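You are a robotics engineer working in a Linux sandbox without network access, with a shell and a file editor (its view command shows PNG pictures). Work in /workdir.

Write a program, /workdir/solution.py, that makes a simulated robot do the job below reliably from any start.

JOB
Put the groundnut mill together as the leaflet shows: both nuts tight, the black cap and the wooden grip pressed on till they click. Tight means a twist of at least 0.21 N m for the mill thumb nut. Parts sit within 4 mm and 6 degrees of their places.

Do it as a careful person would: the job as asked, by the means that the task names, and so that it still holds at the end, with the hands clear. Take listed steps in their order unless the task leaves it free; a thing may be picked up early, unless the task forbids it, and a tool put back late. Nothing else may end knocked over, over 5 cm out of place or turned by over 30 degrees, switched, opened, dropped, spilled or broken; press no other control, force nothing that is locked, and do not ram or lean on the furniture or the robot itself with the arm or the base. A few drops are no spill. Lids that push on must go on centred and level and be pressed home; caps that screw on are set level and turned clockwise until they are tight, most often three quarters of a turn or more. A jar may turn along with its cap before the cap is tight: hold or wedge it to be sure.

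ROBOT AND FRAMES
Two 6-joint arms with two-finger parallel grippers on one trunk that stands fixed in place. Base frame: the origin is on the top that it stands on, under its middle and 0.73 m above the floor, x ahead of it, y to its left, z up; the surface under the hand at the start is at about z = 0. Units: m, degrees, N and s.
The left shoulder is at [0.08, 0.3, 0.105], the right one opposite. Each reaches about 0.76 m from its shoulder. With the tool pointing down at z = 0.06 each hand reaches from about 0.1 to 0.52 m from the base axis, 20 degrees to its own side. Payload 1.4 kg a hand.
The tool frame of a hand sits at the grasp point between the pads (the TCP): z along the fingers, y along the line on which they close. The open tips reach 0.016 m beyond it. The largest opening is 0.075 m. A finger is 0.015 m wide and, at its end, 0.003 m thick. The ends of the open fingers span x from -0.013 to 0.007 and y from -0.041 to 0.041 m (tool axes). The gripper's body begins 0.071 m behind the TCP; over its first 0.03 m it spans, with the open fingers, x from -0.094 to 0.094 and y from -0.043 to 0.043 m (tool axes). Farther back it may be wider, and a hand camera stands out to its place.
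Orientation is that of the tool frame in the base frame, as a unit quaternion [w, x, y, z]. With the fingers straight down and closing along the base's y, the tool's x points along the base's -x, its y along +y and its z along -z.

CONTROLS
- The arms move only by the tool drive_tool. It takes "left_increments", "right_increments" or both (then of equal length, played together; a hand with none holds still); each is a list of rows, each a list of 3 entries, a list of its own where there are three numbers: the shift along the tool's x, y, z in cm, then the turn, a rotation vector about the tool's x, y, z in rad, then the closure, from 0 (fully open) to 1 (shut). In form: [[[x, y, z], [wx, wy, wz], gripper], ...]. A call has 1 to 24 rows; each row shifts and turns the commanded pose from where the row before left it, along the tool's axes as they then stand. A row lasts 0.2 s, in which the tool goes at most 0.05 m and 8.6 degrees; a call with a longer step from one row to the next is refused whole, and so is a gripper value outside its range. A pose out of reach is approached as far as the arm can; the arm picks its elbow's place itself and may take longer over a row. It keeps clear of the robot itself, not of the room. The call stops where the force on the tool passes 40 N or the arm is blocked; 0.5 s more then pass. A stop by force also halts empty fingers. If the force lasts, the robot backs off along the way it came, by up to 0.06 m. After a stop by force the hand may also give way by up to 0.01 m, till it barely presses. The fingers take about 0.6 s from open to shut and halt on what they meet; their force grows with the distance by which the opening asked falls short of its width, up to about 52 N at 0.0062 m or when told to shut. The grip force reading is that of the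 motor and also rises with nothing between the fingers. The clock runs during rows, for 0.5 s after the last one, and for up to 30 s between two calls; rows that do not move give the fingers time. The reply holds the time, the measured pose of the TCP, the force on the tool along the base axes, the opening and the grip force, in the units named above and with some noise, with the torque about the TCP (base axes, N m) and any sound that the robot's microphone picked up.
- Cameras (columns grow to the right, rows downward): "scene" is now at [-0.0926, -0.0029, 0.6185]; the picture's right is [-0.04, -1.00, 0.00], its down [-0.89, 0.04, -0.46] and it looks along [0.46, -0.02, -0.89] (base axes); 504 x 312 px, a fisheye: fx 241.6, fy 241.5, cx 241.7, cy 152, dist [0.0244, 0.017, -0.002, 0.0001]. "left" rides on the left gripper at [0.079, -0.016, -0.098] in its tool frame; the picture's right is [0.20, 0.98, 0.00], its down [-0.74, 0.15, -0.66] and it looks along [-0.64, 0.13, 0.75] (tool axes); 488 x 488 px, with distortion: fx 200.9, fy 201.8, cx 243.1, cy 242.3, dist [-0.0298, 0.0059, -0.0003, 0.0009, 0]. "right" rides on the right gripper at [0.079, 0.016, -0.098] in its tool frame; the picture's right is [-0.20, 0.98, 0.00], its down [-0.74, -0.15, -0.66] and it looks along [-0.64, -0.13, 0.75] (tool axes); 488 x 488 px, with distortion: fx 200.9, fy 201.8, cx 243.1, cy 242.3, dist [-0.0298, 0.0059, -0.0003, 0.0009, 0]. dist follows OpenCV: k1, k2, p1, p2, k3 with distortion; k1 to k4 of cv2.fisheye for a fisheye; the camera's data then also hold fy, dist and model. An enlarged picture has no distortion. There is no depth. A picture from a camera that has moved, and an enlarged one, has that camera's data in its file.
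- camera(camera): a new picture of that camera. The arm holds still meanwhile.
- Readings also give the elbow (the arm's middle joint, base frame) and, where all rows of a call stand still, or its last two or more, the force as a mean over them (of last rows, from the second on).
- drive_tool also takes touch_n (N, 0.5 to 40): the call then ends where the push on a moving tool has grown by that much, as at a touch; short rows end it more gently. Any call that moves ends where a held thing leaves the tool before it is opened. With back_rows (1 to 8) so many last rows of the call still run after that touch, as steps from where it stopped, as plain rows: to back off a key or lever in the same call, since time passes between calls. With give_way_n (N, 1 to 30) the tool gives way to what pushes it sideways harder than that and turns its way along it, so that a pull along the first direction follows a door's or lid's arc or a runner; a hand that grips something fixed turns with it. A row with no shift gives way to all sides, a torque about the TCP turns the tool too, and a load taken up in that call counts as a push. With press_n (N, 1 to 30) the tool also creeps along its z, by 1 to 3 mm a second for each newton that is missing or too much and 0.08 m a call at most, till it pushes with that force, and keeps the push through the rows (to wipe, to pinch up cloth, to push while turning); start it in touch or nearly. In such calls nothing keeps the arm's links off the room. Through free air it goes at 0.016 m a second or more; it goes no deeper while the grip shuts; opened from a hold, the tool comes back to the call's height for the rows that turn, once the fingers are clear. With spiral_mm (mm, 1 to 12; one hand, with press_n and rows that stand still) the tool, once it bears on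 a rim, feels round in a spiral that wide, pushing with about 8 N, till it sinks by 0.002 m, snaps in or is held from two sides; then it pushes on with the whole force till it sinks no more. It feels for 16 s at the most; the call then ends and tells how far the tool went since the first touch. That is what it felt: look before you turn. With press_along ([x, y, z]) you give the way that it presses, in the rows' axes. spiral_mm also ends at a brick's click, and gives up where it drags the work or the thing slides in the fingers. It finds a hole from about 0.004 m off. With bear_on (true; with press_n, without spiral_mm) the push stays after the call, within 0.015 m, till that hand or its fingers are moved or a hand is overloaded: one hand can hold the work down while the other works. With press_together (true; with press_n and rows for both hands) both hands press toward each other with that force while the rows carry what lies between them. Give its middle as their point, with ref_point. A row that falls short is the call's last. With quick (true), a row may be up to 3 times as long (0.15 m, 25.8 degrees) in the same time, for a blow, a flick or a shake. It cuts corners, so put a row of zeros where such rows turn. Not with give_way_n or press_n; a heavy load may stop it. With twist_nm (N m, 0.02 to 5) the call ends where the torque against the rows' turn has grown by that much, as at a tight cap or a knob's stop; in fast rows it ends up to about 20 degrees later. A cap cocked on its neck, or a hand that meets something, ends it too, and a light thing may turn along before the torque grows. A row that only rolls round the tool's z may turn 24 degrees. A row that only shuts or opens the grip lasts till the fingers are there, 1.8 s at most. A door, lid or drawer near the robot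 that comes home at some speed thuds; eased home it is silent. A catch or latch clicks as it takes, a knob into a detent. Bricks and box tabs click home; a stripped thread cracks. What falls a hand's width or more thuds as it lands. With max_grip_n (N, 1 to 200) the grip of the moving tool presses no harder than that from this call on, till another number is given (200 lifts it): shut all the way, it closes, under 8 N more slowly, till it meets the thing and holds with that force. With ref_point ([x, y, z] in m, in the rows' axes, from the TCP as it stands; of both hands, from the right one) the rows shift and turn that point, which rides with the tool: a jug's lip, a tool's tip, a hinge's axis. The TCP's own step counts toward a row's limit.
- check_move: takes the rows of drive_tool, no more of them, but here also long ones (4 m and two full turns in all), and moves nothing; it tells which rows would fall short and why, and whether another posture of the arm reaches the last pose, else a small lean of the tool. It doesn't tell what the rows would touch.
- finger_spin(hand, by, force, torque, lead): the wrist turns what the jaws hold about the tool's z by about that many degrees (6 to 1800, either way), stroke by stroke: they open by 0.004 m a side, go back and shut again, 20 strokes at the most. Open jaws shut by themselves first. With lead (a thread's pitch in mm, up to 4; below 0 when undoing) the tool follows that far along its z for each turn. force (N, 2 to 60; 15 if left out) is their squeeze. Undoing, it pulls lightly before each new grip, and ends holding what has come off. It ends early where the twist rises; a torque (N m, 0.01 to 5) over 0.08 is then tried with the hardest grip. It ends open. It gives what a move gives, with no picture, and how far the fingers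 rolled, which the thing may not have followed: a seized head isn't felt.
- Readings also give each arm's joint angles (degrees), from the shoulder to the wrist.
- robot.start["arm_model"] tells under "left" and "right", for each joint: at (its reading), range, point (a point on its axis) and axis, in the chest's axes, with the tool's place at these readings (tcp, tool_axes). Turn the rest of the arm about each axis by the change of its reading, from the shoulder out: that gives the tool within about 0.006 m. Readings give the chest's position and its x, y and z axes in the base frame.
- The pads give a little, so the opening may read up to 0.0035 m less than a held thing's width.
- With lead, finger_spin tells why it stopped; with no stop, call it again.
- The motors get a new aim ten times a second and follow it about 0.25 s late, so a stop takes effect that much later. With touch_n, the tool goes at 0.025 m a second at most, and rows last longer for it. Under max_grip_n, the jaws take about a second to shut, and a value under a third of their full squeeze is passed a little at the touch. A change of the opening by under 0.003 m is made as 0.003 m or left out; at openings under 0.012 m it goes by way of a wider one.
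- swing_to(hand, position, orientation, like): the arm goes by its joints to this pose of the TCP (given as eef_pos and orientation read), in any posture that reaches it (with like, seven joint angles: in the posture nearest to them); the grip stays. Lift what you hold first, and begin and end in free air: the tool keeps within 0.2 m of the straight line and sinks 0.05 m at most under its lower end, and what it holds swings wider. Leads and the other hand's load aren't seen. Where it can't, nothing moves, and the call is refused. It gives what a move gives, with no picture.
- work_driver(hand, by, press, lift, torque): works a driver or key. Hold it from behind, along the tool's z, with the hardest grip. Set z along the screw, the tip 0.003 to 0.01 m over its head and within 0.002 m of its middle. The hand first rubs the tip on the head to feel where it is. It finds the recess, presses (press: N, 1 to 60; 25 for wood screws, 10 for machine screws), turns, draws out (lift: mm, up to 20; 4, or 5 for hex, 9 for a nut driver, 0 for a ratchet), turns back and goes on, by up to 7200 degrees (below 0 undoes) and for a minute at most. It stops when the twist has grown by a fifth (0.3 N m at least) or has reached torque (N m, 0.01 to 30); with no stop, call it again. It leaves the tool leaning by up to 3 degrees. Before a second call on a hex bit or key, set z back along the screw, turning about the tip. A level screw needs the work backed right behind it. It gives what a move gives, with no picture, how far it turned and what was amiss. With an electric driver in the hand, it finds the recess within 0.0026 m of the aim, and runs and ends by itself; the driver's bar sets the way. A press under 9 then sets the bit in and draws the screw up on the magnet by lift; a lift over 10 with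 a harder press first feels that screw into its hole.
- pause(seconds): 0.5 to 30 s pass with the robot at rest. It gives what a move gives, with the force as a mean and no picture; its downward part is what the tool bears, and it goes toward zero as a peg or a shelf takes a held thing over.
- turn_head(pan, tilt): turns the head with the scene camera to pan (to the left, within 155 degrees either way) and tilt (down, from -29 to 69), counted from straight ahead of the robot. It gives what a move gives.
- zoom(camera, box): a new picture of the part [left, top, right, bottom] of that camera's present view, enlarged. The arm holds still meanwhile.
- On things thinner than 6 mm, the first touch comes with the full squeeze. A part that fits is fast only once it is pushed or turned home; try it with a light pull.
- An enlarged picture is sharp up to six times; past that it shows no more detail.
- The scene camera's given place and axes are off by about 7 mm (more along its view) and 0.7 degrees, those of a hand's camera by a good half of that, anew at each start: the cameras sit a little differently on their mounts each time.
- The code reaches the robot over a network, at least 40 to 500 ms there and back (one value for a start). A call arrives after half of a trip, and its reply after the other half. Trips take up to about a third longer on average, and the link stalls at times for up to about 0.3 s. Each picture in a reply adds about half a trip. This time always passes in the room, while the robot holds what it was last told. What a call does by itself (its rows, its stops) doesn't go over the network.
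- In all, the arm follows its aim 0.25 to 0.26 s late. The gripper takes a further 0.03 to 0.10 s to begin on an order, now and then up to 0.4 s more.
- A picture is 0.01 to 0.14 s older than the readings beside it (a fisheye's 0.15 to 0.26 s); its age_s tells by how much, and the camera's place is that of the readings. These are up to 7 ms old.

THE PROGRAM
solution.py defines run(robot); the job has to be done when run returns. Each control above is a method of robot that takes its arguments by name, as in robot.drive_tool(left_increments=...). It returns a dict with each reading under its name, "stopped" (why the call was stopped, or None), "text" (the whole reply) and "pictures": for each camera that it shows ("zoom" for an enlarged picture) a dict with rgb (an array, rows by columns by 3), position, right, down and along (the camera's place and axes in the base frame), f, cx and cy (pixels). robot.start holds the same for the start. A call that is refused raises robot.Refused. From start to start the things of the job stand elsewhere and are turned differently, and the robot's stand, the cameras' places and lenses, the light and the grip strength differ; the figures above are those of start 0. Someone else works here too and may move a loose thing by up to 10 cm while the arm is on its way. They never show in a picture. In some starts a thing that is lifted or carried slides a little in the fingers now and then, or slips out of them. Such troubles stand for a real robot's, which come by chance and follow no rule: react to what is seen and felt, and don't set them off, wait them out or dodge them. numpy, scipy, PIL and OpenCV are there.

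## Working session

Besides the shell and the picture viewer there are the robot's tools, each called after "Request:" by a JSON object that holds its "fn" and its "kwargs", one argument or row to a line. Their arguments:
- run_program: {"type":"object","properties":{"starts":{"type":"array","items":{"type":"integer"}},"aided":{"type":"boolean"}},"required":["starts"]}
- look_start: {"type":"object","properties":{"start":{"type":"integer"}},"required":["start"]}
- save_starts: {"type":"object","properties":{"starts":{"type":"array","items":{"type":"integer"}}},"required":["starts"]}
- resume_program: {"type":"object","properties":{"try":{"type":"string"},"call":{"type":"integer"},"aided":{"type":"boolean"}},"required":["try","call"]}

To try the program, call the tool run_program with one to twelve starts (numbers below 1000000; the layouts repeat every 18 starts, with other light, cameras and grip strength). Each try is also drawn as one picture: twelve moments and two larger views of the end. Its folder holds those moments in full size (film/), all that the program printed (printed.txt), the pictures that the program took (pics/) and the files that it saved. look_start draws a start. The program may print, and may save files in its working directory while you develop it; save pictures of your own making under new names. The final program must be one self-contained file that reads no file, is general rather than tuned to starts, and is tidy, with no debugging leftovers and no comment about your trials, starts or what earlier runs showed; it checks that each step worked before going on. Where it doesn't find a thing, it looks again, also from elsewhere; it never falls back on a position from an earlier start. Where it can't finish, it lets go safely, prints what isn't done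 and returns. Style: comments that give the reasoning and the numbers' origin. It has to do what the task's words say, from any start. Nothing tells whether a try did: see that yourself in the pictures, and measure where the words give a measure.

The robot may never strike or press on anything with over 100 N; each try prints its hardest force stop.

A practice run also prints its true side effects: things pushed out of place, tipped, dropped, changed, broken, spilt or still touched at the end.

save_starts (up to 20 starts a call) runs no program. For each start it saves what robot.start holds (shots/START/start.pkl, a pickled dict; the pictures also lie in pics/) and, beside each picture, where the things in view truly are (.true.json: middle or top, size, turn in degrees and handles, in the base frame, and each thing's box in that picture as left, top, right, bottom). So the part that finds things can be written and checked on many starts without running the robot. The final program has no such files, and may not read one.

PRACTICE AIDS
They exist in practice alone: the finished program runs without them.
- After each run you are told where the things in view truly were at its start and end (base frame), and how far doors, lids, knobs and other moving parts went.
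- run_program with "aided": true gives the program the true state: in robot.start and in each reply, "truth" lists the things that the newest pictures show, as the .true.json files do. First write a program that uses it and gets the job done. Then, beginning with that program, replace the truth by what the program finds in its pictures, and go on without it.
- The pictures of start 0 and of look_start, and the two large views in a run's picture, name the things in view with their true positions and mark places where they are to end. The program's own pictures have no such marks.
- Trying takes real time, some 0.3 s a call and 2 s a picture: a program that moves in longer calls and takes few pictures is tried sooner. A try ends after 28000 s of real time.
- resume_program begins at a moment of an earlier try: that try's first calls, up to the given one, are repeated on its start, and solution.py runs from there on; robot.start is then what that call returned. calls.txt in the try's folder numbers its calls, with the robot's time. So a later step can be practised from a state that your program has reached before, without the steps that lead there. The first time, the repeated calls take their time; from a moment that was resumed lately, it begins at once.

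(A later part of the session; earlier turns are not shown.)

View /workdir/pics/leaf.png

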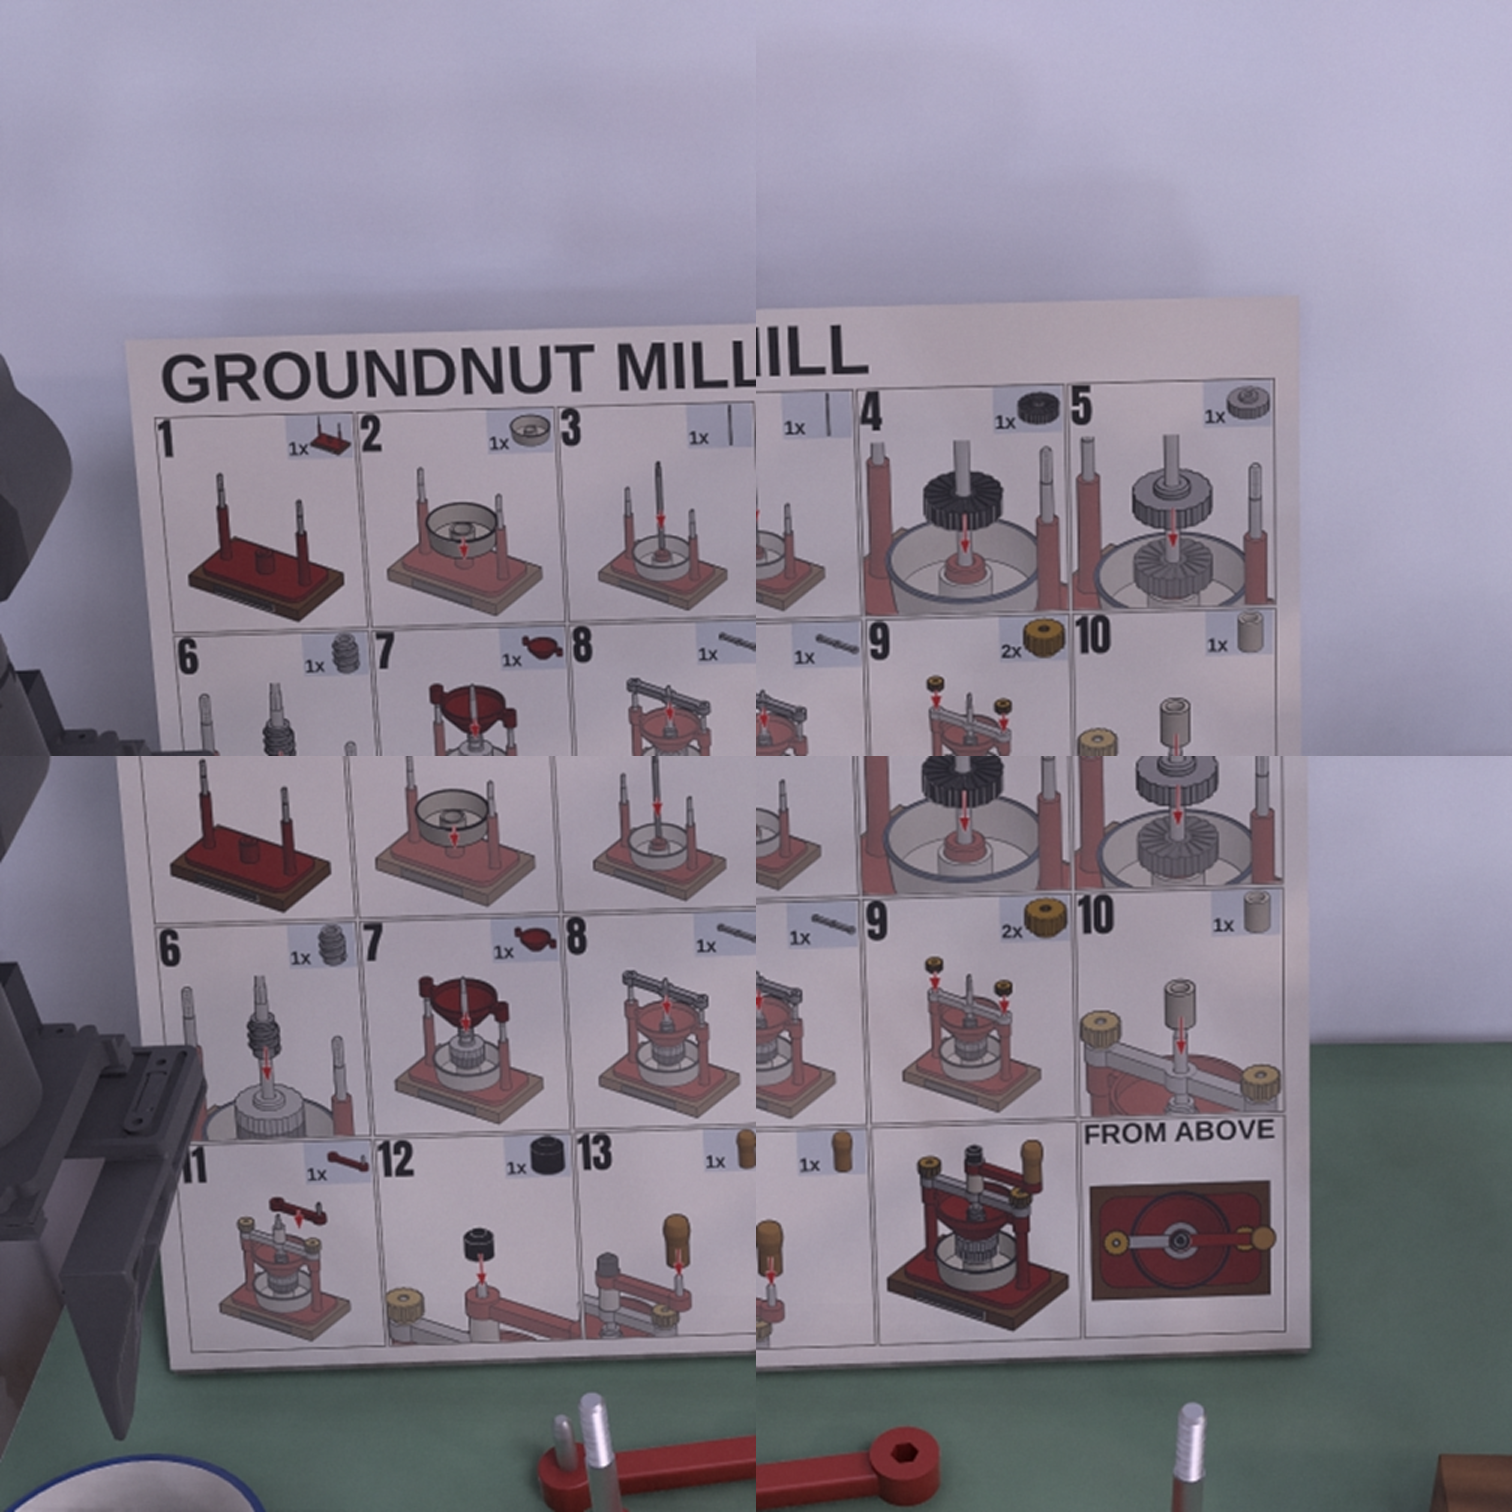

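View /workdir/pics/parts.png

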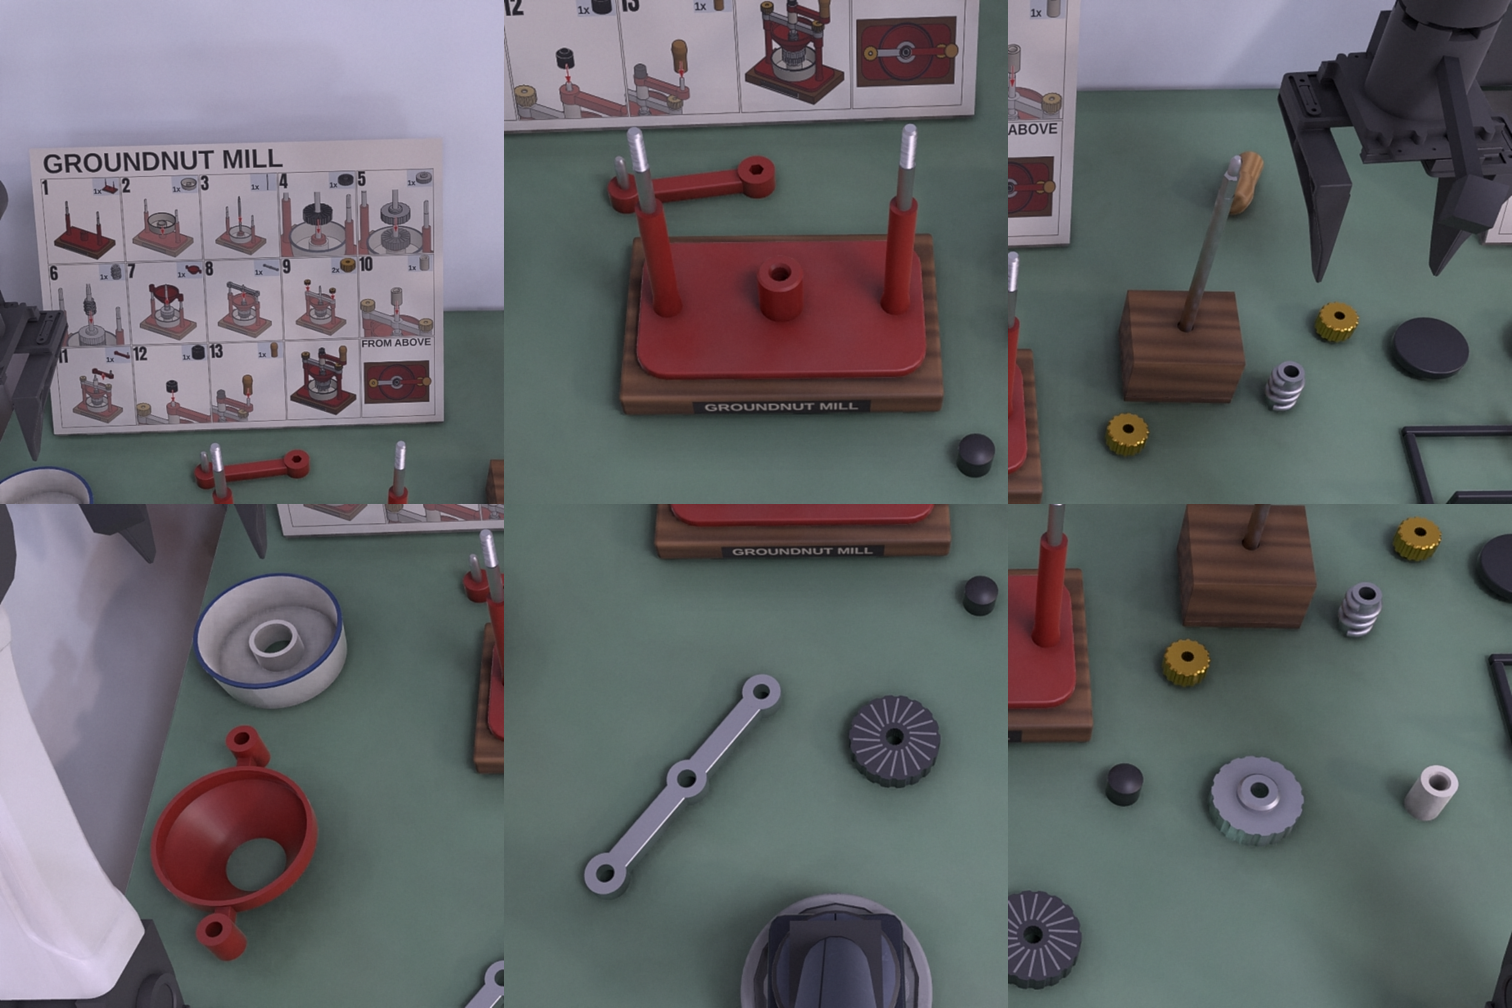

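```bash
cd /workdir; python3 - <<'EOF'
import json,glob,pickle,collections
import numpy as np
D=collections.defaultdict(list)
for i in range(18):
    seen={}
    for c in ('scene','left','right'):
        try: t=json.load(open(f'shots/{i}/pics/000_{c}.true.json'))
        except: continue
        for th in t['things']:
            seen[(th['name'],tuple(th['centre']))]=th
    for (n,c),th in seen.items(): D[n].append((i,th))
for n,l in D.items():
    print(n, l[0][1]['size'], {k for _,t in l for k in t}-{'name','centre','size','yaw','tilt','foot_top_z','box'}, len({tuple(t['size']) for _,t in l}))
    if 'mill' in n or n in('paste bowl','lower burr','upper burr','feed worm','bridge bar','spacer collar','spindle cap','crank grip','spindle holder'):
        print('   ',' '.join(f"{i}:({t['centre'][0]:.2f},{t['centre'][1]:.2f},{t['yaw']:.0f}"+(f",t{t['tilt']}" if t['tilt'] else '')+')' for i,t in l))
for i in range(18):
    try:d=pickle.load(open(f'shots/{i}/start.pkl','rb'))
    except: continue
    print(i,d['left_eef_pos'],d['right_eef_pos'],d['head pan, tilt'],d['chest position'],d['pictures']['left']['f'],d['pictures']['scene']['f'])
EOF
```

```text
paste bowl [0.112, 0.109, 0.034] set() 1
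    0:(0.41,0.28,-98) 1:(0.41,0.24,-64) 2:(0.54,0.32,-179) 3:(0.47,0.34,-78) 4:(0.41,0.25,-85) 6:(0.44,0.33,32) 7:(0.49,0.33,-54) 8:(0.48,0.28,-143) 9:(0.43,0.28,67) 10:(0.46,0.53,78) 11:(0.41,0.24,-88) 12:(0.48,0.33,-121) 13:(0.50,0.35,142) 14:(0.39,0.52,-100) 15:(0.52,0.31,-89) 16:(0.41,0.50,-118) 17:(0.49,0.27,113)
mill spindle [0.01, 0.01, 0.187] set() 1
    0:(0.42,-0.19,-92) 1:(0.46,-0.20,-90) 2:(0.47,-0.21,-88) 3:(0.49,-0.08,-95) 4:(0.47,-0.17,-87) 6:(0.53,-0.14,-90) 7:(0.53,-0.12,-88) 8:(0.53,-0.12,-95) 9:(0.38,-0.24,-113,t2) 10:(0.52,0.03,-80) 11:(0.45,-0.27,-87) 12:(0.53,-0.11,-87) 13:(0.48,-0.05,-94) 14:(0.51,0.03,-86) 15:(0.45,-0.17,-88) 16:(0.43,0.06,-70) 17:(0.51,-0.10,-76)
lower burr [0.056, 0.056, 0.015] set() 1
    0:(0.15,-0.04,146) 1:(0.19,-0.16,150) 2:(0.23,-0.09,85) 3:(0.31,-0.05,-95) 4:(0.30,-0.26,0) 6:(0.25,-0.06,-74) 7:(0.34,-0.09,8) 8:(0.20,0.11,29) 9:(0.12,-0.14,173) 10:(0.23,0.16,179) 11:(0.18,-0.17,170) 12:(0.34,-0.20,-26) 13:(0.12,0.06,23) 14:(0.16,0.29,143) 15:(0.25,-0.07,175) 16:(0.18,0.11,53) 17:(0.38,-0.23,-170)
upper burr [0.056, 0.056, 0.021] set() 1
    0:(0.24,-0.18,-37) 1:(0.11,0.11,-171) 2:(0.13,0.04,76) 3:(0.18,-0.01,-85) 4:(0.39,-0.28,158) 6:(0.57,-0.29,78) 7:(0.17,-0.01,-20) 8:(0.20,-0.15,6) 9:(0.39,-0.13,-115) 10:(0.20,0.25,75) 11:(0.24,-0.28,-8) 12:(0.25,-0.16,-90) 13:(0.35,-0.13,-169) 14:(0.34,-0.04,85) 15:(0.16,-0.18,-93) 16:(0.29,0.10,27) 17:(0.28,-0.24,-104)
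feed worm [0.025, 0.025, 0.034] set() 1
    0:(0.38,-0.27,147) 1:(0.46,-0.31,120) 2:(0.41,0.24,-34) 3:(0.28,0.12,10) 4:(0.23,-0.09,117) 6:(0.46,-0.10,172) 7:(0.46,-0.14,-91) 8:(0.50,0.04,-94) 9:(0.19,0.13,166) 10:(0.40,-0.02,65) 11:(0.30,-0.10,-23) 12:(0.32,-0.11,-17) 13:(0.21,0.09,-77) 14:(0.30,0.31,28) 15:(0.28,0.07,-163) 16:(0.17,0.28,-91) 17:(0.18,-0.16,44)
mill hopper [0.166, 0.106, 0.052] set() 1
    0:(0.22,0.27,-176) 1:(0.22,0.29,-130) 2:(0.23,0.26,-3) 3:(0.29,0.37,-179) 4:(0.24,0.26,4) 6:(0.21,0.23,54) 7:(0.25,0.30,6) 8:(0.22,0.27,58) 9:(0.26,0.27,91) 10:(0.16,0.48,85) 11:(0.19,0.20,-3) 12:(0.22,0.30,168) 13:(0.29,0.34,-150) 14:(0.21,0.49,160) 15:(0.23,0.30,126) 16:(0.21,0.49,-24) 17:(0.30,0.30,-133)
bridge bar [0.168, 0.024, 0.014] set() 1
    0:(0.13,0.09,143) 1:(0.20,0.05,-107) 2:(0.25,0.11,-56) 3:(0.22,0.22,137) 4:(0.16,0.14,158) 6:(0.18,0.05,3) 7:(0.17,0.10,16) 8:(0.22,-0.01,20) 9:(0.15,-0.00,99) 10:(0.23,0.33,-172) 11:(0.14,0.04,-115) 12:(0.23,0.09,141) 13:(0.28,0.16,95) 14:(0.26,0.18,-83) 15:(0.21,0.08,78) 16:(0.29,0.28,-81) 17:(0.20,0.02,-137)
spacer collar [0.022, 0.022, 0.03] set() 1
    0:(0.24,-0.28,36) 1:(0.63,-0.24,-133) 2:(0.49,-0.10,168) 3:(0.41,-0.10,131) 4:(0.07,-0.04,-109) 6:(0.35,-0.14,-44) 7:(0.46,-0.10,93) 8:(0.36,-0.20,-161) 9:(0.27,-0.12,-1) 10:(0.22,0.04,-146) 11:(0.30,0.04,-134) 12:(0.49,-0.22,-56) 13:(0.59,-0.21,46) 14:(0.51,0.15,-162) 15:(0.46,-0.09,156) 16:(0.53,0.14,-143) 17:(0.30,-0.03,-42)
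mill crank [0.118, 0.024, 0.041] set() 1
    0:(0.48,0.08,99) 1:(0.48,-0.00,-90) 2:(0.52,0.04,-82) 3:(0.52,0.06,73) 4:(0.49,0.04,75) 6:(0.37,-0.08,-172) 7:(0.53,0.16,-60) 8:(0.55,0.09,-88) 9:(0.40,0.17,-9) 10:(0.46,0.41,172) 11:(0.53,0.06,-102) 12:(0.52,0.17,-71) 13:(0.56,0.17,-85) 14:(0.54,0.27,-98) 15:(0.54,0.10,65) 16:(0.52,0.32,-91) 17:(0.54,0.10,-79)
mill thumb nut [0.03, 0.03, 0.019] set() 1
    0:(0.35,-0.14,-18) 0:(0.45,-0.32,32) 1:(0.31,-0.14,94) 1:(0.47,-0.12,116) 2:(0.48,0.22,-9) 2:(0.30,-0.04,126) 3:(0.57,-0.19,-109) 3:(0.37,-0.18,74) 4:(0.24,0.00,78) 4:(0.36,-0.12,-127) 6:(0.27,-0.13,-14) 6:(0.10,-0.02,53) 7:(0.25,-0.12,-176) 7:(0.59,-0.27,-170) 8:(0.41,-0.19,92) 8:(0.44,-0.09,-77) 9:(0.47,0.05,77) 9:(0.26,-0.29,-61) 10:(0.31,0.10,-126) 10:(0.53,0.11,22) 11:(0.47,-0.15,-159) 11:(0.37,-0.27,-88) 12:(0.11,0.03,-21) 12:(0.61,-0.21,25) 13:(0.40,-0.05,106) 13:(0.17,-0.09,38) 14:(0.40,0.10,-83) 14:(0.35,0.04,-113) 15:(0.55,-0.15,99) 15:(0.54,-0.03,-51) 16:(0.39,-0.04,-53) 16:(0.19,0.23,147) 17:(0.28,-0.10,-102) 17:(0.53,-0.20,-133)
spindle cap [0.022, 0.022, 0.02] set() 1
    0:(0.26,-0.10,-14) 1:(0.23,-0.29,120) 2:(0.30,-0.13,-158) 3:(0.42,-0.20,-77) 4:(0.18,-0.23,-28) 6:(0.41,-0.22,174) 7:(0.29,-0.24,84) 8:(0.29,-0.21,-94) 9:(0.49,-0.29,-21) 10:(0.20,-0.02,143) 11:(0.55,-0.06,8) 12:(0.42,-0.13,133) 13:(0.31,-0.22,-30) 14:(0.32,0.09,-83) 15:(0.40,-0.08,-127) 16:(0.18,0.01,-103) 17:(0.41,-0.12,-178)
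crank grip [0.029, 0.029, 0.056] set() 1
    0:(0.60,-0.27,-25,t87) 1:(0.36,-0.19,180,t87) 2:(0.09,-0.14,83,t86) 3:(0.49,-0.20,-99,t87) 4:(0.48,-0.07,-129,t87) 6:(0.10,-0.10,179,t86) 7:(0.34,-0.19,-144,t87) 8:(0.51,-0.23,69,t87) 9:(0.28,-0.18,-168,t87) 10:(0.08,0.12,175,t86) 11:(0.24,-0.02,-19,t87) 12:(0.27,-0.04,-29,t87) 13:(0.27,-0.10,82,t87) 14:(0.61,-0.06,-96,t87) 15:(0.30,-0.23,-170,t87) 16:(0.27,-0.01,112,t87) 17:(0.24,-0.15,172,t87)
little burner cap [0.056, 0.056, 0.015] set() 1
spindle holder [0.08, 0.07, 0.045] set() 1
    0:(0.42,-0.19,-92) 1:(0.46,-0.20,-90) 2:(0.47,-0.21,-88) 4:(0.47,-0.17,-87) 9:(0.38,-0.24,-122) 11:(0.45,-0.27,-87) 15:(0.45,-0.17,-88)
burner crown [0.058, 0.058, 0.021] set() 1
square pan support [0.17, 0.17, 0.046] set() 1
mill stand [0.2, 0.13, 0.178] set() 1
    10:(0.41,0.27,-90) 14:(0.41,0.27,-90) 16:(0.41,0.27,-90)
one-ring cooker [0.21, 0.24, 0.079] set() 1
0 [0.3997, 0.2967, 0.1317] [0.3997, -0.297, 0.1308] [-2.5, 62.5] [0.0001, -0.0001, 0.1049] 200.9 241.6
1 [0.3991, 0.2961, 0.1213] [0.3996, -0.2972, 0.1304] [27.9, 41.9] [0.0001, -0.0001, 0.1051] 200.9 241.6
2 [0.3991, 0.2968, 0.1175] [0.3996, -0.2967, 0.1305] [-12.2, 49.3] [0.0, 0.0, 0.1049] 200.9 241.6
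3 [0.3995, 0.2966, 0.1306] [0.3994, -0.2968, 0.1309] [9.3, 67.6] [-0.0, -0.0001, 0.1047] 200.9 241.6
4 [0.4003, 0.2965, 0.1122] [0.3991, -0.2967, 0.1308] [-10.0, 68.8] [0.0001, 0.0001, 0.1051] 200.9 241.6
6 [0.3998, 0.2968, 0.1302] [0.3996, -0.2971, 0.1306] [-7.4, 39.1] [0.0002, -0.0001, 0.1051] 200.9 241.6
7 [0.3998, 0.2961, 0.13] [0.3992, -0.2971, 0.1308] [-4.4, 45.7] [-0.0001, 0.0001, 0.1051] 200.9 241.6
8 [0.3993, 0.2963, 0.1301] [0.4, -0.2968, 0.1307] [10.3, 53.8] [0.0, -0.0, 0.105] 200.9 241.6
9 [0.3997, 0.2967, 0.1307] [0.3998, -0.2981, 0.1306] [-18.9, 46.1] [-0.0001, 0.0, 0.105] 200.9 241.6
10 [0.3889, 0.2191, 0.1302] [0.3997, -0.2967, 0.131] [16.2, 65.9] [0.0001, 0.0002, 0.1051] 200.9 241.6
11 [0.3997, 0.2964, 0.113] [0.3088, -0.2964, 0.1303] [7.7, 68.8] [0.0001, 0.0001, 0.1051] 200.9 241.6
12 [0.3991, 0.2963, 0.1326] [0.3994, -0.2972, 0.1305] [32.5, 56.2] [0.0001, -0.0001, 0.1049] 200.9 241.6
13 [0.3995, 0.2964, 0.1203] [0.397, -0.2967, 0.1316] [35.5, 47.4] [0.0002, 0.0001, 0.105] 200.9 241.6
14 [0.389, 0.2178, 0.1337] [0.3997, -0.2968, 0.1302] [9.2, 57.1] [-0.0, -0.0001, 0.1049] 200.9 241.6
15 [0.3999, 0.2967, 0.1301] [0.3997, -0.2968, 0.1302] [33.1, 64.8] [0.0001, 0.0, 0.1052] 200.9 241.6
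16 [0.3892, 0.2183, 0.1354] [0.3998, -0.2969, 0.1308] [52.9, 68.8] [0.0, 0.0001, 0.105] 200.9 241.6
17 [0.3995, 0.2966, 0.1305] [0.3997, -0.2971, 0.1309] [10.6, 53.7] [-0.0, -0.0, 0.105] 200.9 241.6
```

```bash
mkdir -p /workdir/dev; cd /workdir/dev; cat > kin0.py <<'EOF'
import pickle,numpy as np
from scipy.spatial.transform import Rotation as Rot
from scipy.optimize import least_squares
d=pickle.load(open('/workdir/shots/0/start.pkl','rb'))
class Kin:
    def __init__(s,m,chest):
        idx=[0,1,3,4,5,6]
        s.at=np.radians(np.array(m['at'])[idx]); s.rng=np.radians(np.array(m['range'])[idx])
        s.pt=np.array(m['point'])[idx]+chest; s.ax=np.array(m['axis'])[idx]; s.ax/=np.linalg.norm(s.ax,axis=1)[:,None]
        s.tcp=np.array(m['tcp'])+chest; s.R=np.array(m['tool_axes']).T
    def fk(s,q):
        R=np.eye(3);t=np.zeros(3)
        for i in range(6):
            Ri=Rot.from_rotvec(s.ax[i]*(q[i]-s.at[i])).as_matrix()
            t=t+R@(s.pt[i]-Ri@s.pt[i]); R=R@Ri
        return R@s.tcp+t,R@s.R
    def ik(s,p,R,q0=None):
        def f(q):
            a,B=s.fk(q); return np.r_[a-p,0.2*Rot.from_matrix(B@R.T).as_rotvec()]
        r=least_squares(f,s.at if q0 is None else q0,bounds=(s.rng[:,0],s.rng[:,1]))
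        return r.x,np.linalg.norm(r.fun)
K=Kin(d['arm_model']['left'],np.array(d['chest position']))
def tool(head,tilt):
    return Rot.from_euler('z',head,degrees=True).as_matrix()@Rot.from_euler('y',-tilt,degrees=True).as_matrix()@np.diag([-1,1,-1.])
if __name__=='__main__':
    print('feasible tilt range; rows z, cols r')
    rs=np.arange(0.15,0.71,0.05)
    print('     ',' '.join(f'{r:8.2f}' for r in rs))
    for z in (0.015,0.08,0.12,0.16,0.17,0.18,0.19,0.21,0.23,0.26,0.29):
        row=[]
        for r in rs:
            ok=[t for t in range(-30,91,3) if K.ik(np.array([0.06+r,0.3,z]),tool(0,t))[1]<1e-3]
            row.append(f'{min(ok):4d}:{max(ok):3d}' if ok else '       -')
        print(f'{z:.3f}',' '.join(row))
EOF
time python3 kin0.py
cd /workdir; cat > solution.py <<'EOF'
import numpy as np, time
def show(tag,r,h='left'):
    print(tag, r['time_s'], r[h+'_eef_pos'], r[h+'_orientation'], r[h+'_wrist_force'], r[h+'_opening'], r[h+'_joint angles'], r['stopped'], list(r.get('pictures',{})), round(time.time()%1000,1))
def run(robot):
    print([a for a in dir(robot) if not a.startswith('_')])
    show('start',robot.start)
    Z=[0,0,0]
    r=robot.drive_tool(left_increments=[[[0,0,-1],Z,0]]*3); show('up3',r); print(r['text']); print(list(r))
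    r=robot.drive_tool(left_increments=[[Z,Z,0]]*2); show('still',r)
    r=robot.drive_tool(left_increments=[[Z,Z,0]]*2); show('still',r)
    for i in range(5):
        r=robot.drive_tool(left_increments=[[[0,-0.1,0],Z,0]]); show('y-1mm',r)
    for i in range(5):
        r=robot.drive_tool(left_increments=[[[0,0.1,0],Z,0]]); show('y+1mm',r)
    for i in range(5):
        r=robot.drive_tool(left_increments=[[[0,0,0.1],Z,0]]); show('down1mm',r)
    for i in range(5):
        r=robot.drive_tool(left_increments=[[[0.1,0,0],Z,0]]); show('back1mm',r)
    r=robot.pause(seconds=2); show('pause',r)
    print(robot.check_move(left_increments=[[[0,0,-10],Z,0]]))
    r=robot.camera(camera='left'); print(list(r), r['truth'])
    r=robot.zoom(camera='left',box=[150,100,320,270]); print(list(r), r['truth'])
EOF
```

```text
feasible tilt range; rows z, cols r
          0.15     0.20     0.25     0.30     0.35     0.40     0.45     0.50     0.55     0.60     0.65     0.70
0.015  -30: 48  -30: 54  -30: 57  -30: 66  -21: 78  -12: 81   -3: 84    9: 87   21: 90   30: 90   42: 90   57: 90
0.080  -30: 75  -30: 69  -24: 72  -18: 78  -12: 90   -3: 90    6: 90   15: 90   27: 90   36: 90   48: 90   60: 90
0.120  -21: 75  -18: 72  -15: 84   -9: 84   -3: 90    3: 90    9: 90   18: 90   30: 90   39: 90   51: 90   63: 90
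0.160   -3: 75   -6: 78   -3: 90    0: 90    3: 90    9: 90   15: 90   24: 90   36: 90   45: 90   54: 90   66: 90
0.170    0: 75   -3: 81    0: 90    0: 90    6: 90   12: 90   18: 90   27: 90   36: 90   45: 90   57: 90   69: 90
0.180    6: 75    0: 81    0: 90    3: 90    6: 90   12: 90   18: 90   27: 90   36: 90   48: 90   57: 90   69: 90
0.190    9: 75    3: 84    3: 90    6: 90    9: 90   15: 90   21: 90   30: 90   39: 90   48: 90   60: 90   69: 90
0.210   15: 78    9: 87    9: 90    9: 90   12: 90   18: 90   24: 90   33: 90   42: 90   51: 90   60: 90   72: 90
0.230   21: 81   15: 90   15: 90   15: 90   18: 90   21: 90   27: 90   36: 90   45: 90   54: 90   63: 90   75: 90
0.260   30: 87   24: 90   21: 90   21: 90   24: 90   27: 90   33: 90   42: 90   48: 90   57: 90   69: 90   78: 90
0.290   36: 90   30: 90   27: 90   27: 90   30: 90   33: 90   39: 90   45: 90   54: 90   63: 90   72: 90   84: 90
real	0m57.236s
user	0m56.858s
sys	0m0.081s
```

Request:
{"fn": "run_program", "kwargs": {
  "starts": [0],
  "aided": true
}}

```text
start 0: the program ran to its end; ended at 22 s after 27 calls; force stops 0; side effects: none; picture: runs/004_start0/film.png
truly, at the start (base frame, m): paste bowl middle [0.405, 0.283, 0.017], turned -98.0 degrees; mill spindle middle [0.418, -0.19, 0.1], turned -92.0 degrees; lower burr middle [0.153, -0.037, 0.008], turned 146.0 degrees; upper burr middle [0.243, -0.178, 0.011], turned -37.0 degrees; feed worm middle [0.384, -0.265, 0.017], turned 147.0 degrees; mill hopper middle [0.219, 0.271, 0.026], turned -176.0 degrees; bridge bar middle [0.127, 0.089, 0.007], turned 143.0 degrees; spacer collar middle [0.243, -0.285, 0.015], turned 36.0 degrees; mill crank middle [0.477, 0.083, 0.021], turned 99.0 degrees; mill thumb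 nut middle [0.346, -0.145, 0.01], turned -18.0 degrees; mill thumb nut middle [0.45, -0.318, 0.01], turned 32.0 degrees; spindle cap middle [0.256, -0.098, 0.01], turned -14.0 degrees; crank grip middle [0.603, -0.266, 0.014], turned -25.0 degrees; little burner cap middle [0.425, -0.385, 0.008], turned -90.0 degrees; spindle holder middle [0.418, -0.19, 0.023], turned -92.0 degrees; burner crown middle [0.425, -0.48, 0.011], turned -90.0 degrees
truly, at the end (base frame, m): paste bowl middle [0.405, 0.283, 0.017], turned -98.0 degrees; mill spindle middle [0.418, -0.19, 0.1], turned -92.0 degrees; lower burr middle [0.153, -0.037, 0.008], turned 146.0 degrees; upper burr middle [0.243, -0.178, 0.011], turned -37.0 degrees; feed worm middle [0.384, -0.265, 0.017], turned 147.0 degrees; mill hopper middle [0.219, 0.271, 0.026], turned -176.0 degrees; bridge bar middle [0.127, 0.089, 0.007], turned 143.0 degrees; spacer collar middle [0.243, -0.285, 0.015], turned 36.0 degrees; mill crank middle [0.477, 0.083, 0.021], turned 99.0 degrees; mill thumb nut middle [0.346, -0.145, 0.01], turned -18.0 degrees; mill thumb nut middle [0.45, -0.318, 0.01], turned 32.0 degrees; spindle cap middle [0.256, -0.098, 0.01], turned -14.0 degrees; crank grip middle [0.603, -0.266, 0.014], turned -25.0 degrees; little burner cap middle [0.425, -0.385, 0.008], turned -90.0 degrees; spindle holder middle [0.418, -0.19, 0.023], turned -92.0 degrees; burner crown middle [0.425, -0.48, 0.011], turned -90.0 degrees
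rner crown', 'centre': [0.425, -0.48, 0.011], 'size': [0.058, 0.058, 0.021], 'yaw': -90.0, 'tilt': 0, 'foot_top_z': [0.0, 0.021]}]
['stopped', 'text', '2.82 times; it has an f, cx and cy of its own', 'truth', 'pictures'] [{'name': 'paste bowl', 'centre': [0.405, 0.283, 0.017], 'size': [0.112, 0.109, 0.034], 'yaw': -98.0, 'tilt': 0, 'foot_top_z': [0.0, 0.034]}, {'name': 'mill spindle', 'centre': [0.418, -0.19, 0.1], 'size': [0.01, 0.01, 0.187], 'yaw': -92.0, 'tilt': 0, 'foot_top_z': [0.006, 0.193]}, {'name': 'lower burr', 'centre': [0.153, -0.037, 0.008], 'size': [0.056, 0.056, 0.015], 'yaw': 146.0, 'tilt': 0, 'foot_top_z': [0.0, 0.015]}, {'name': 'upper burr', 'centre': [0.243, -0.178, 0.011], 'size': [0.056, 0.056, 0.021], 'yaw': -37.0, 'tilt': 0, 'foot_top_z': [0.0, 0.021]}, {'name': 'feed worm', 'centre': [0.384, -0.265, 0.017], 'size': [0.025, 0.025, 0.034], 'yaw': 147.0, 'tilt': 0, 'foot_top_z': [0.0, 0.034]}, {'name': 'mill hopper', 'centre': [0.219, 0.271, 0.026], 'size': [0.166, 0.106, 0.052], 'yaw': -176.0, 'tilt': 0, 'foot_top_z': [0.0, 0.052]}, {'name': 'bridge bar', 'centre': [0.127, 0.089, 0.007], 'size': [0.168, 0.024, 0.014], 'yaw': 143.0, 'tilt': 0, 'foot_top_z': [0.0, 0.014]}, {'name': 'spacer collar', 'centre': [0.243, -0.285, 0.015], 'size': [0.022, 0.022, 0.03], 'yaw': 36.0, 'tilt': 0, 'foot_top_z': [0.0, 0.03]}, {'name': 'mill crank', 'centre': [0.477, 0.083, 0.021], 'size': [0.118, 0.024, 0.041], 'yaw': 99.0, 'tilt': 0, 'foot_top_z': [0.0, 0.041]}, {'name': 'mill thumb nut', 'centre': [0.346, -0.145, 0.01], 'size': [0.03, 0.03, 0.019], 'yaw': -18.0, 'tilt': 0, 'foot_top_z': [0.0, 0.019]}, {'name': 'mill thumb nut', 'centre': [0.45, -0.318, 0.01], 'size': [0.03, 0.03, 0.019], 'yaw': 32.0, 'tilt': 0, 'foot_top_z': [0.0, 0.019]}, {'name': 'spindle cap',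 'centre': [0.256, -0.098, 0.01], 'size': [0.022, 0.022, 0.02], 'yaw': -14.0, 'tilt': 0, 'foot_top_z': [0.0, 0.02]}, {'name': 'crank grip', 'centre': [0.603, -0.266, 0.014], 'size': [0.029, 0.029, 0.056], 'yaw': -25.0, 'tilt': 87, 'foot_top_z': [-0.002, 0.029]}, {'name': 'little burner cap', 'centre': [0.425, -0.385, 0.008], 'size': [0.056, 0.056, 0.015], 'yaw': -90.0, 'tilt': 0, 'foot_top_z': [0.0, 0.015]}, {'name': 'spindle holder', 'centre': [0.418, -0.19, 0.023], 'size': [0.08, 0.07, 0.045], 'yaw': -92.0, 'tilt': 0, 'foot_top_z': [0.0, 0.045]}, {'name': 'burner crown', 'centre': [0.425, -0.48, 0.011], 'size': [0.058, 0.058, 0.021], 'yaw': -90.0, 'tilt': 0, 'foot_top_z': [0.0, 0.021]}]
```

```bash
cd /workdir; cut -c1-330 runs/004_start0/printed.txt | grep -v '^right_\|^chest\|^head'; ls runs/004_start0/pics; cut -c1-300 runs/004_start0/calls.txt | head -5
```

```text
['Refused', 'start']
start 0.0 [0.3997, 0.2967, 0.1317] [0.004, -0.004, 1.0, -0.004] [-1.0, -1.1, -0.9] 0.075 [0.2, 24.9, 0.0, 72.6, 82.1, 89.5, 0.8] None ['scene', 'right', 'left'] 847.4
up3 1.2 [0.3991, 0.2965, 0.1551] [0.009, -0.004, 1.0, -0.005] [-3.5, -0.3, -2.9] 0.075 [0.2, 25.1, 0.0, 66.8, 87.1, 89.4, 0.8] None [] 848.0
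time_s: 1.2
left_eef_pos: [0.3991, 0.2965, 0.1551]
left_orientation: [0.009, -0.004, 1.0, -0.005]
left_wrist_force: [-3.5, -0.3, -2.9]
left_wrist_torque: [0.0, -0.05, 0.01]
left_opening: 0.075
left_grip_force: 0.0
left_joint angles: [0.2, 25.1, 0.0, 66.8, 87.1, 89.4, 0.8]
left_elbow: [0.192, 0.299, 0.344]
left hand out of reach, approached as far as the arm can: row 3 (row 3: joint 4 at its end (1 is at the shoulder); short by 0.007 m and 0.0 degrees)
left joints allow a turn about the tool's z of: [120.0, -120.0]
['stopped', 'text', 'time_s', 'left_eef_pos', 'left_orientation', 'left_wrist_force', 'left_wrist_torque', 'left_opening', 'left_grip_force', 'left_joint angles', 'left_elbow', 'left hand out of reach, approached as far as the arm can', 'right_eef_pos', 'right_orientation', 'right_wrist_force', 'right_wrist_torque', 'right_openi
still 2.1 [0.3987, 0.2965, 0.1556] [0.008, -0.004, 1.0, -0.005] [-4.2, -0.3, -3.5] 0.075 [0.2, 25.1, 0.0, 66.6, 87.3, 89.4, 0.8] None [] 848.3
still 3.1 [0.3988, 0.2965, 0.1556] [0.009, -0.004, 1.0, -0.005] [-3.5, 0.2, -3.4] 0.075 [0.2, 25.1, 0.0, 66.6, 87.3, 89.4, 0.8] None [] 848.7
y-1mm 3.9 [0.3988, 0.2958, 0.156] [0.009, -0.003, 1.0, -0.005] [-3.8, 0.3, -3.7] 0.075 [0.4, 25.1, 0.0, 66.5, 87.4, 89.4, 0.8] None [] 849.0
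y-1mm 4.7 [0.3991, 0.2948, 0.1559] [0.009, -0.003, 1.0, -0.005] [-6.2, 1.4, -2.4] 0.075 [0.5, 25.2, 0.0, 66.5, 87.4, 89.4, 0.8] None [] 849.4
y-1mm 5.4 [0.3991, 0.2944, 0.156] [0.009, -0.002, 1.0, -0.005] [-2.8, 0.9, -1.6] 0.075 [0.5, 25.2, 0.0, 66.5, 87.4, 89.4, 0.8] None [] 849.7
y-1mm 6.2 [0.3992, 0.2941, 0.1559] [0.009, -0.002, 1.0, -0.005] [-6.9, 0.4, -3.0] 0.075 [0.6, 25.2, 0.0, 66.4, 87.4, 89.4, 0.8] None [] 850.2
y-1mm 7.0 [0.3991, 0.2926, 0.1556] [0.009, 0.0, 1.0, -0.005] [-6.7, 1.0, -2.9] 0.075 [0.9, 25.2, 0.0, 66.4, 87.3, 89.4, 0.9] None [] 850.6
y+1mm 7.7 [0.3995, 0.2936, 0.1554] [0.009, -0.002, 1.0, -0.005] [-8.0, 0.5, -2.4] 0.075 [0.7, 25.3, 0.0, 66.4, 87.3, 89.4, 0.9] None [] 850.9
y+1mm 8.5 [0.3992, 0.2943, 0.1554] [0.009, -0.002, 1.0, -0.005] [-6.6, 0.7, -2.3] 0.075 [0.6, 25.3, 0.0, 66.4, 87.3, 89.4, 0.9] None [] 851.2
y+1mm 9.3 [0.3994, 0.295, 0.1554] [0.009, -0.003, 1.0, -0.005] [-6.5, -0.3, -1.8] 0.075 [0.5, 25.3, 0.0, 66.4, 87.3, 89.4, 0.9] None [] 851.5
y+1mm 10.2 [0.4001, 0.2956, 0.156] [0.01, -0.004, 1.0, -0.005] [-1.4, -0.2, 0.3] 0.075 [0.3, 25.3, 0.0, 66.2, 87.4, 89.4, 0.8] None [] 851.9
y+1mm 10.9 [0.3999, 0.2959, 0.1557] [0.009, -0.004, 1.0, -0.005] [1.4, -0.6, 2.0] 0.075 [0.3, 25.3, 0.0, 66.3, 87.3, 89.4, 0.8] None [] 852.2
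down1mm 11.7 [0.3987, 0.2966, 0.1544] [0.006, -0.005, 1.0, -0.005] [1.6, -0.1, 2.7] 0.075 [0.2, 25.3, 0.0, 66.6, 87.3, 89.4, 0.8] None [] 852.7
down1mm 12.5 [0.3977, 0.2966, 0.1529] [0.003, -0.005, 1.0, -0.005] [4.5, -1.0, 2.0] 0.075 [0.2, 25.3, 0.0, 67.1, 87.2, 89.4, 0.8] None [] 853.0
down1mm 13.2 [0.3977, 0.2962, 0.1522] [0.003, -0.005, 1.0, -0.005] [4.3, -0.3, 2.3] 0.075 [0.2, 25.3, 0.0, 67.3, 87.0, 89.4, 0.8] None [] 853.3
down1mm 14.0 [0.3986, 0.2964, 0.1518] [0.003, -0.005, 1.0, -0.005] [-0.9, -0.7, 0.8] 0.075 [0.3, 25.3, 0.0, 67.3, 86.9, 89.4, 0.8] None [] 853.6
down1mm 14.8 [0.398, 0.2969, 0.15] [0.003, -0.006, 1.0, -0.005] [5.3, -0.1, 3.7] 0.075 [0.2, 25.3, 0.0, 67.8, 86.6, 89.4, 0.8] None [] 853.9
back1mm 15.6 [0.3971, 0.2966, 0.149] [0.001, -0.005, 1.0, -0.005] [7.4, 0.3, 3.3] 0.075 [0.2, 25.2, 0.0, 68.1, 86.5, 89.4, 0.8] None [] 854.3
back1mm 16.3 [0.3961, 0.2962, 0.1493] [0.002, -0.005, 1.0, -0.005] [6.7, -0.4, 2.4] 0.075 [0.2, 24.9, 0.0, 68.5, 86.4, 89.4, 0.8] None [] 854.6
back1mm 17.1 [0.395, 0.2964, 0.1494] [0.001, -0.005, 1.0, -0.005] [7.9, 0.2, 3.8] 0.075 [0.2, 24.7, 0.0, 68.8, 86.3, 89.4, 0.8] None [] 855.1
back1mm 17.9 [0.3949, 0.2964, 0.1494] [0.001, -0.005, 1.0, -0.005] [9.2, -0.4, 3.1] 0.075 [0.2, 24.6, 0.0, 68.9, 86.3, 89.4, 0.8] None [] 855.4
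back1mm 18.6 [0.3938, 0.2963, 0.1492] [0.001, -0.005, 1.0, -0.005] [8.0, 0.0, 3.2] 0.075 [0.3, 24.4, 0.0, 69.3, 86.2, 89.4, 0.8] None [] 855.8
pause 21.2 [0.3937, 0.2963, 0.1492] [0.001, -0.005, 1.0, -0.005] [6.0, -0.9, 2.4] 0.075 [0.3, 24.3, 0.0, 69.3, 86.2, 89.4, 0.8] None [] 856.7
{'stopped': None, 'text': 'left hand would fall short: row 1 (row 1: joint 4 at its end (1 is at the shoulder); short by 0.092 m and 0.0 degrees; no clear posture reaches the last pose from here; it does with the tool turned by [21.0, -21.0, 0.0] degrees about the base axes)', 'left hand would fall short': 'row 1 (row 1: joint 4
['stopped', 'text', 'taken', 'truth', 'pictures'] [{'name': 'paste bowl', 'centre': [0.405, 0.283, 0.017], 'size': [0.112, 0.109, 0.034], 'yaw': -98.0, 'tilt': 0, 'foot_top_z': [0.0, 0.034]}, {'name': 'mill spindle', 'centre': [0.418, -0.19, 0.1], 'size': [0.01, 0.01, 0.187], 'yaw': -92.0, 'tilt': 0, 'foot_top_z': [0.006, 0.193]
['stopped', 'text', '2.82 times; it has an f, cx and cy of its own', 'truth', 'pictures'] [{'name': 'paste bowl', 'centre': [0.405, 0.283, 0.017], 'size': [0.112, 0.109, 0.034], 'yaw': -98.0, 'tilt': 0, 'foot_top_z': [0.0, 0.034]}, {'name': 'mill spindle', 'centre': [0.418, -0.19, 0.1], 'size': [0.01, 0.01, 0.187], 'yaw': -92.0,
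000_left.json
000_left.png
000_right.json
000_right.png
000_scene.json
000_scene.png
029_left.json
029_left.png
031_zoom.json
031_zoom.png
1 1.2 s drive_tool
2 2.1 s drive_tool
3 3.1 s drive_tool
4 3.9 s drive_tool
5 4.7 s drive_tool
```

```bash
cd /workdir; cat shots/10/pics/*.true.json | grep -o '{"name": "mill stand[^}]*}' | head -1; cat > dev/explib.py <<'EOF'
import numpy as np, cv2, pickle
from scipy.spatial.transform import Rotation as Rot
def tool(head,tilt):
    return Rot.from_euler('z',head,degrees=True).as_matrix()@Rot.from_euler('y',-tilt,degrees=True).as_matrix()@np.diag([-1,1,-1.])
class X:
    def __init__(s,robot):
        s.r=robot; s.last=robot.start; s.g={'left':0,'right':0}; s.log=[]
    def pose(s,h):
        q=s.last[h+'_orientation']; return np.array(s.last[h+'_eef_pos']),Rot.from_quat([*q[1:],q[0]]).as_matrix()
    def go(s,h,p,R,n=2,**kw):
        for it in range(n):
            p0,R0=s.pose(h); p=np.array(p,float)
            w=Rot.from_matrix(R0.T@R).as_rotvec()
            k=int(max(np.linalg.norm(p-p0)/0.03,np.linalg.norm(w)/0.12))+1
            rows=[]
            for i in range(k):
                Ri=R0@Rot.from_rotvec(w*i/k).as_matrix()
                rows.append([(Ri.T@(p-p0)/k*100).tolist(),(w/k).tolist(),s.g[h]])
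            for i in range(0,k,24):
                s.last=s.r.drive_tool(**{h+'_increments':rows[i:i+24]},**kw)
            p1,R1=s.pose(h)
            print('go',h,p.round(3),'err',((p1-p)*1000).round(1),np.degrees(Rot.from_matrix(R1@R.T).as_rotvec()).round(1),s.last['stopped'],s.last[h+'_wrist_force'],[l for l in s.last['text'].split('\n') if 'reach' in l or 'sound' in l])
    def grip(s,h,g):
        s.g[h]=g; s.last=s.r.drive_tool(**{h+'_increments':[[[0,0,0],[0,0,0],g]]*2}); print('grip',s.last[h+'_opening'],s.last[h+'_grip_force'])
    def shot(s,c,tag):
        r=s.r.camera(camera=c); s.cam=r['pictures'][c]; s.log.append((tag,c,s.cam,{k:v for k,v in s.last.items() if k not in('pictures',)},r.get('truth')))
    def proj(s,P):
        p=s.cam; d=np.array(P)-p['position']; c=np.array([d@p['right'],d@p['down'],d@p['along']])
        K=np.array([[p['f'],0,p['cx']],[0,p['fy'],p['cy']],[0,0,1]])
        fn=cv2.fisheye.projectPoints if p['model']=='fisheye' else cv2.projectPoints
        return fn(c.reshape(1,1,3),np.zeros(3),np.zeros(3),K,np.array(p['dist'],float))[0].ravel()
    def zoom(s,c,P,half,tag):
        u,v=s.proj(P); H,W=s.cam['rgb'].shape[:2]
        u=np.clip(u,half,W-half);v=np.clip(v,half,H-half)
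        r=s.r.zoom(camera=c,box=[int(u-half),int(v-half),int(u+half),int(v+half)])
        s.log.append((tag,c,r['pictures']['zoom'],{k:v for k,v in s.last.items() if k not in('pictures',)},r.get('truth')))
    def save(s): pickle.dump(s.log,open('log.pkl','wb'))
EOF
cat dev/explib.py > solution.py; cat >> solution.py <<'EOF'
def run(robot):
    x=X(robot)
    x.shot('left','open'); x.shot('right','open')
    x.grip('left',0.6); x.shot('left','half'); x.grip('left',1); x.shot('left','shut'); x.grip('left',0)
    x.last=robot.turn_head(pan=0,tilt=55); x.shot('scene','s')
    for n,P,h in (('stand',[0.41,0.03,0.08],45),('grip',[0.06,-0.3,0.1],10),('hand',[0.4,-0.3,0.2],42),('handL',[0.4,0.3,0.2],42),('hopper',[0.219,0.271,0.03],42),('bowl',[0.405,0.283,0.02],42),('bridge',[0.127,0.089,0],42),('spindle',[0.418,-0.19,0.1],42)):
        if n!='grip': x.zoom('scene',P,h,n)
    # left hand views of the stand
    x.go('left',[0.33,0.28,0.2],tool(0,30)); x.shot('left','v0'); x.zoom('left',[0.405,0.283,0.02],60,'bowl')
    x.go('left',[0.33,0.13,0.22],tool(-30,30)); x.shot('left','v1'); x.zoom('left',[0.41,0.03,0.08],130,'stand')
    x.go('left',[0.27,0.1,0.13],tool(-30,30)); x.shot('left','v2'); x.zoom('left',[0.41,0.03,0.08],130,'stand')
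    x.zoom('left',[0.41,0.1,0.15],45,'stud'); x.zoom('left',[0.41,0.03,0.05],45,'boss')
    x.go('left',[0.27,0.1,0.22],tool(-30,30));
    x.go('left',[0.40,0.2,0.22],tool(-30,30));
    x.go('left',[0.48,0.2,0.1],tool(-30,20)); x.shot('left','v3'); x.zoom('left',[0.477,0.083,0.02],80,'crank')
    x.go('left',[0.30,0.3,0.12],tool(0,10)); x.shot('left','v4')
    x.go('left',[0.26,0.3,0.10],tool(-20,0)); x.shot('left','v5'); x.zoom('left',[0.219,0.271,0.03],150,'hopper')
    # right hand views of the small parts
    x.go('right',[0.36,-0.28,0.2],tool(20,35)); x.shot('right','r0'); x.zoom('right',[0.418,-0.19,0.18],41,'spindletop');x.zoom('right',[0.418,-0.19,0.08],100,'spindle')
    x.go('right',[0.40,-0.29,0.06],tool(0,20)); x.shot('right','r1'); x.zoom('right',[0.384,-0.265,0.017],45,'worm'); x.zoom('right',[0.45,-0.318,0.01],41,'nut')
    x.go('right',[0.58,-0.28,0.06],tool(0,25)); x.shot('right','r2'); x.zoom('right',[0.603,-0.266,0.014],50,'grip')
    x.go('right',[0.40,-0.29,0.1],tool(0,20));
    x.go('right',[0.25,-0.22,0.06],tool(30,15)); x.shot('right','r3'); x.zoom('right',[0.243,-0.178,0.011],60,'upper'); x.zoom('right',[0.243,-0.285,0.015],45,'collar')
    x.go('right',[0.25,-0.11,0.05],tool(45,20)); x.shot('right','r4'); x.zoom('right',[0.256,-0.098,0.01],41,'cap')
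    x.go('right',[0.16,-0.05,0.05],tool(65,20)); x.shot('right','r5'); x.zoom('right',[0.153,-0.037,0.008],60,'lower')
    x.save()
EOF
```

```text
{"name": "mill stand", "centre": [0.405, 0.27, 0.089], "size": [0.2, 0.13, 0.178], "yaw": -90.0, "tilt": 0, "foot_top_z": [0.0, 0.178], "box": [182, 102, 450, 352]}
```

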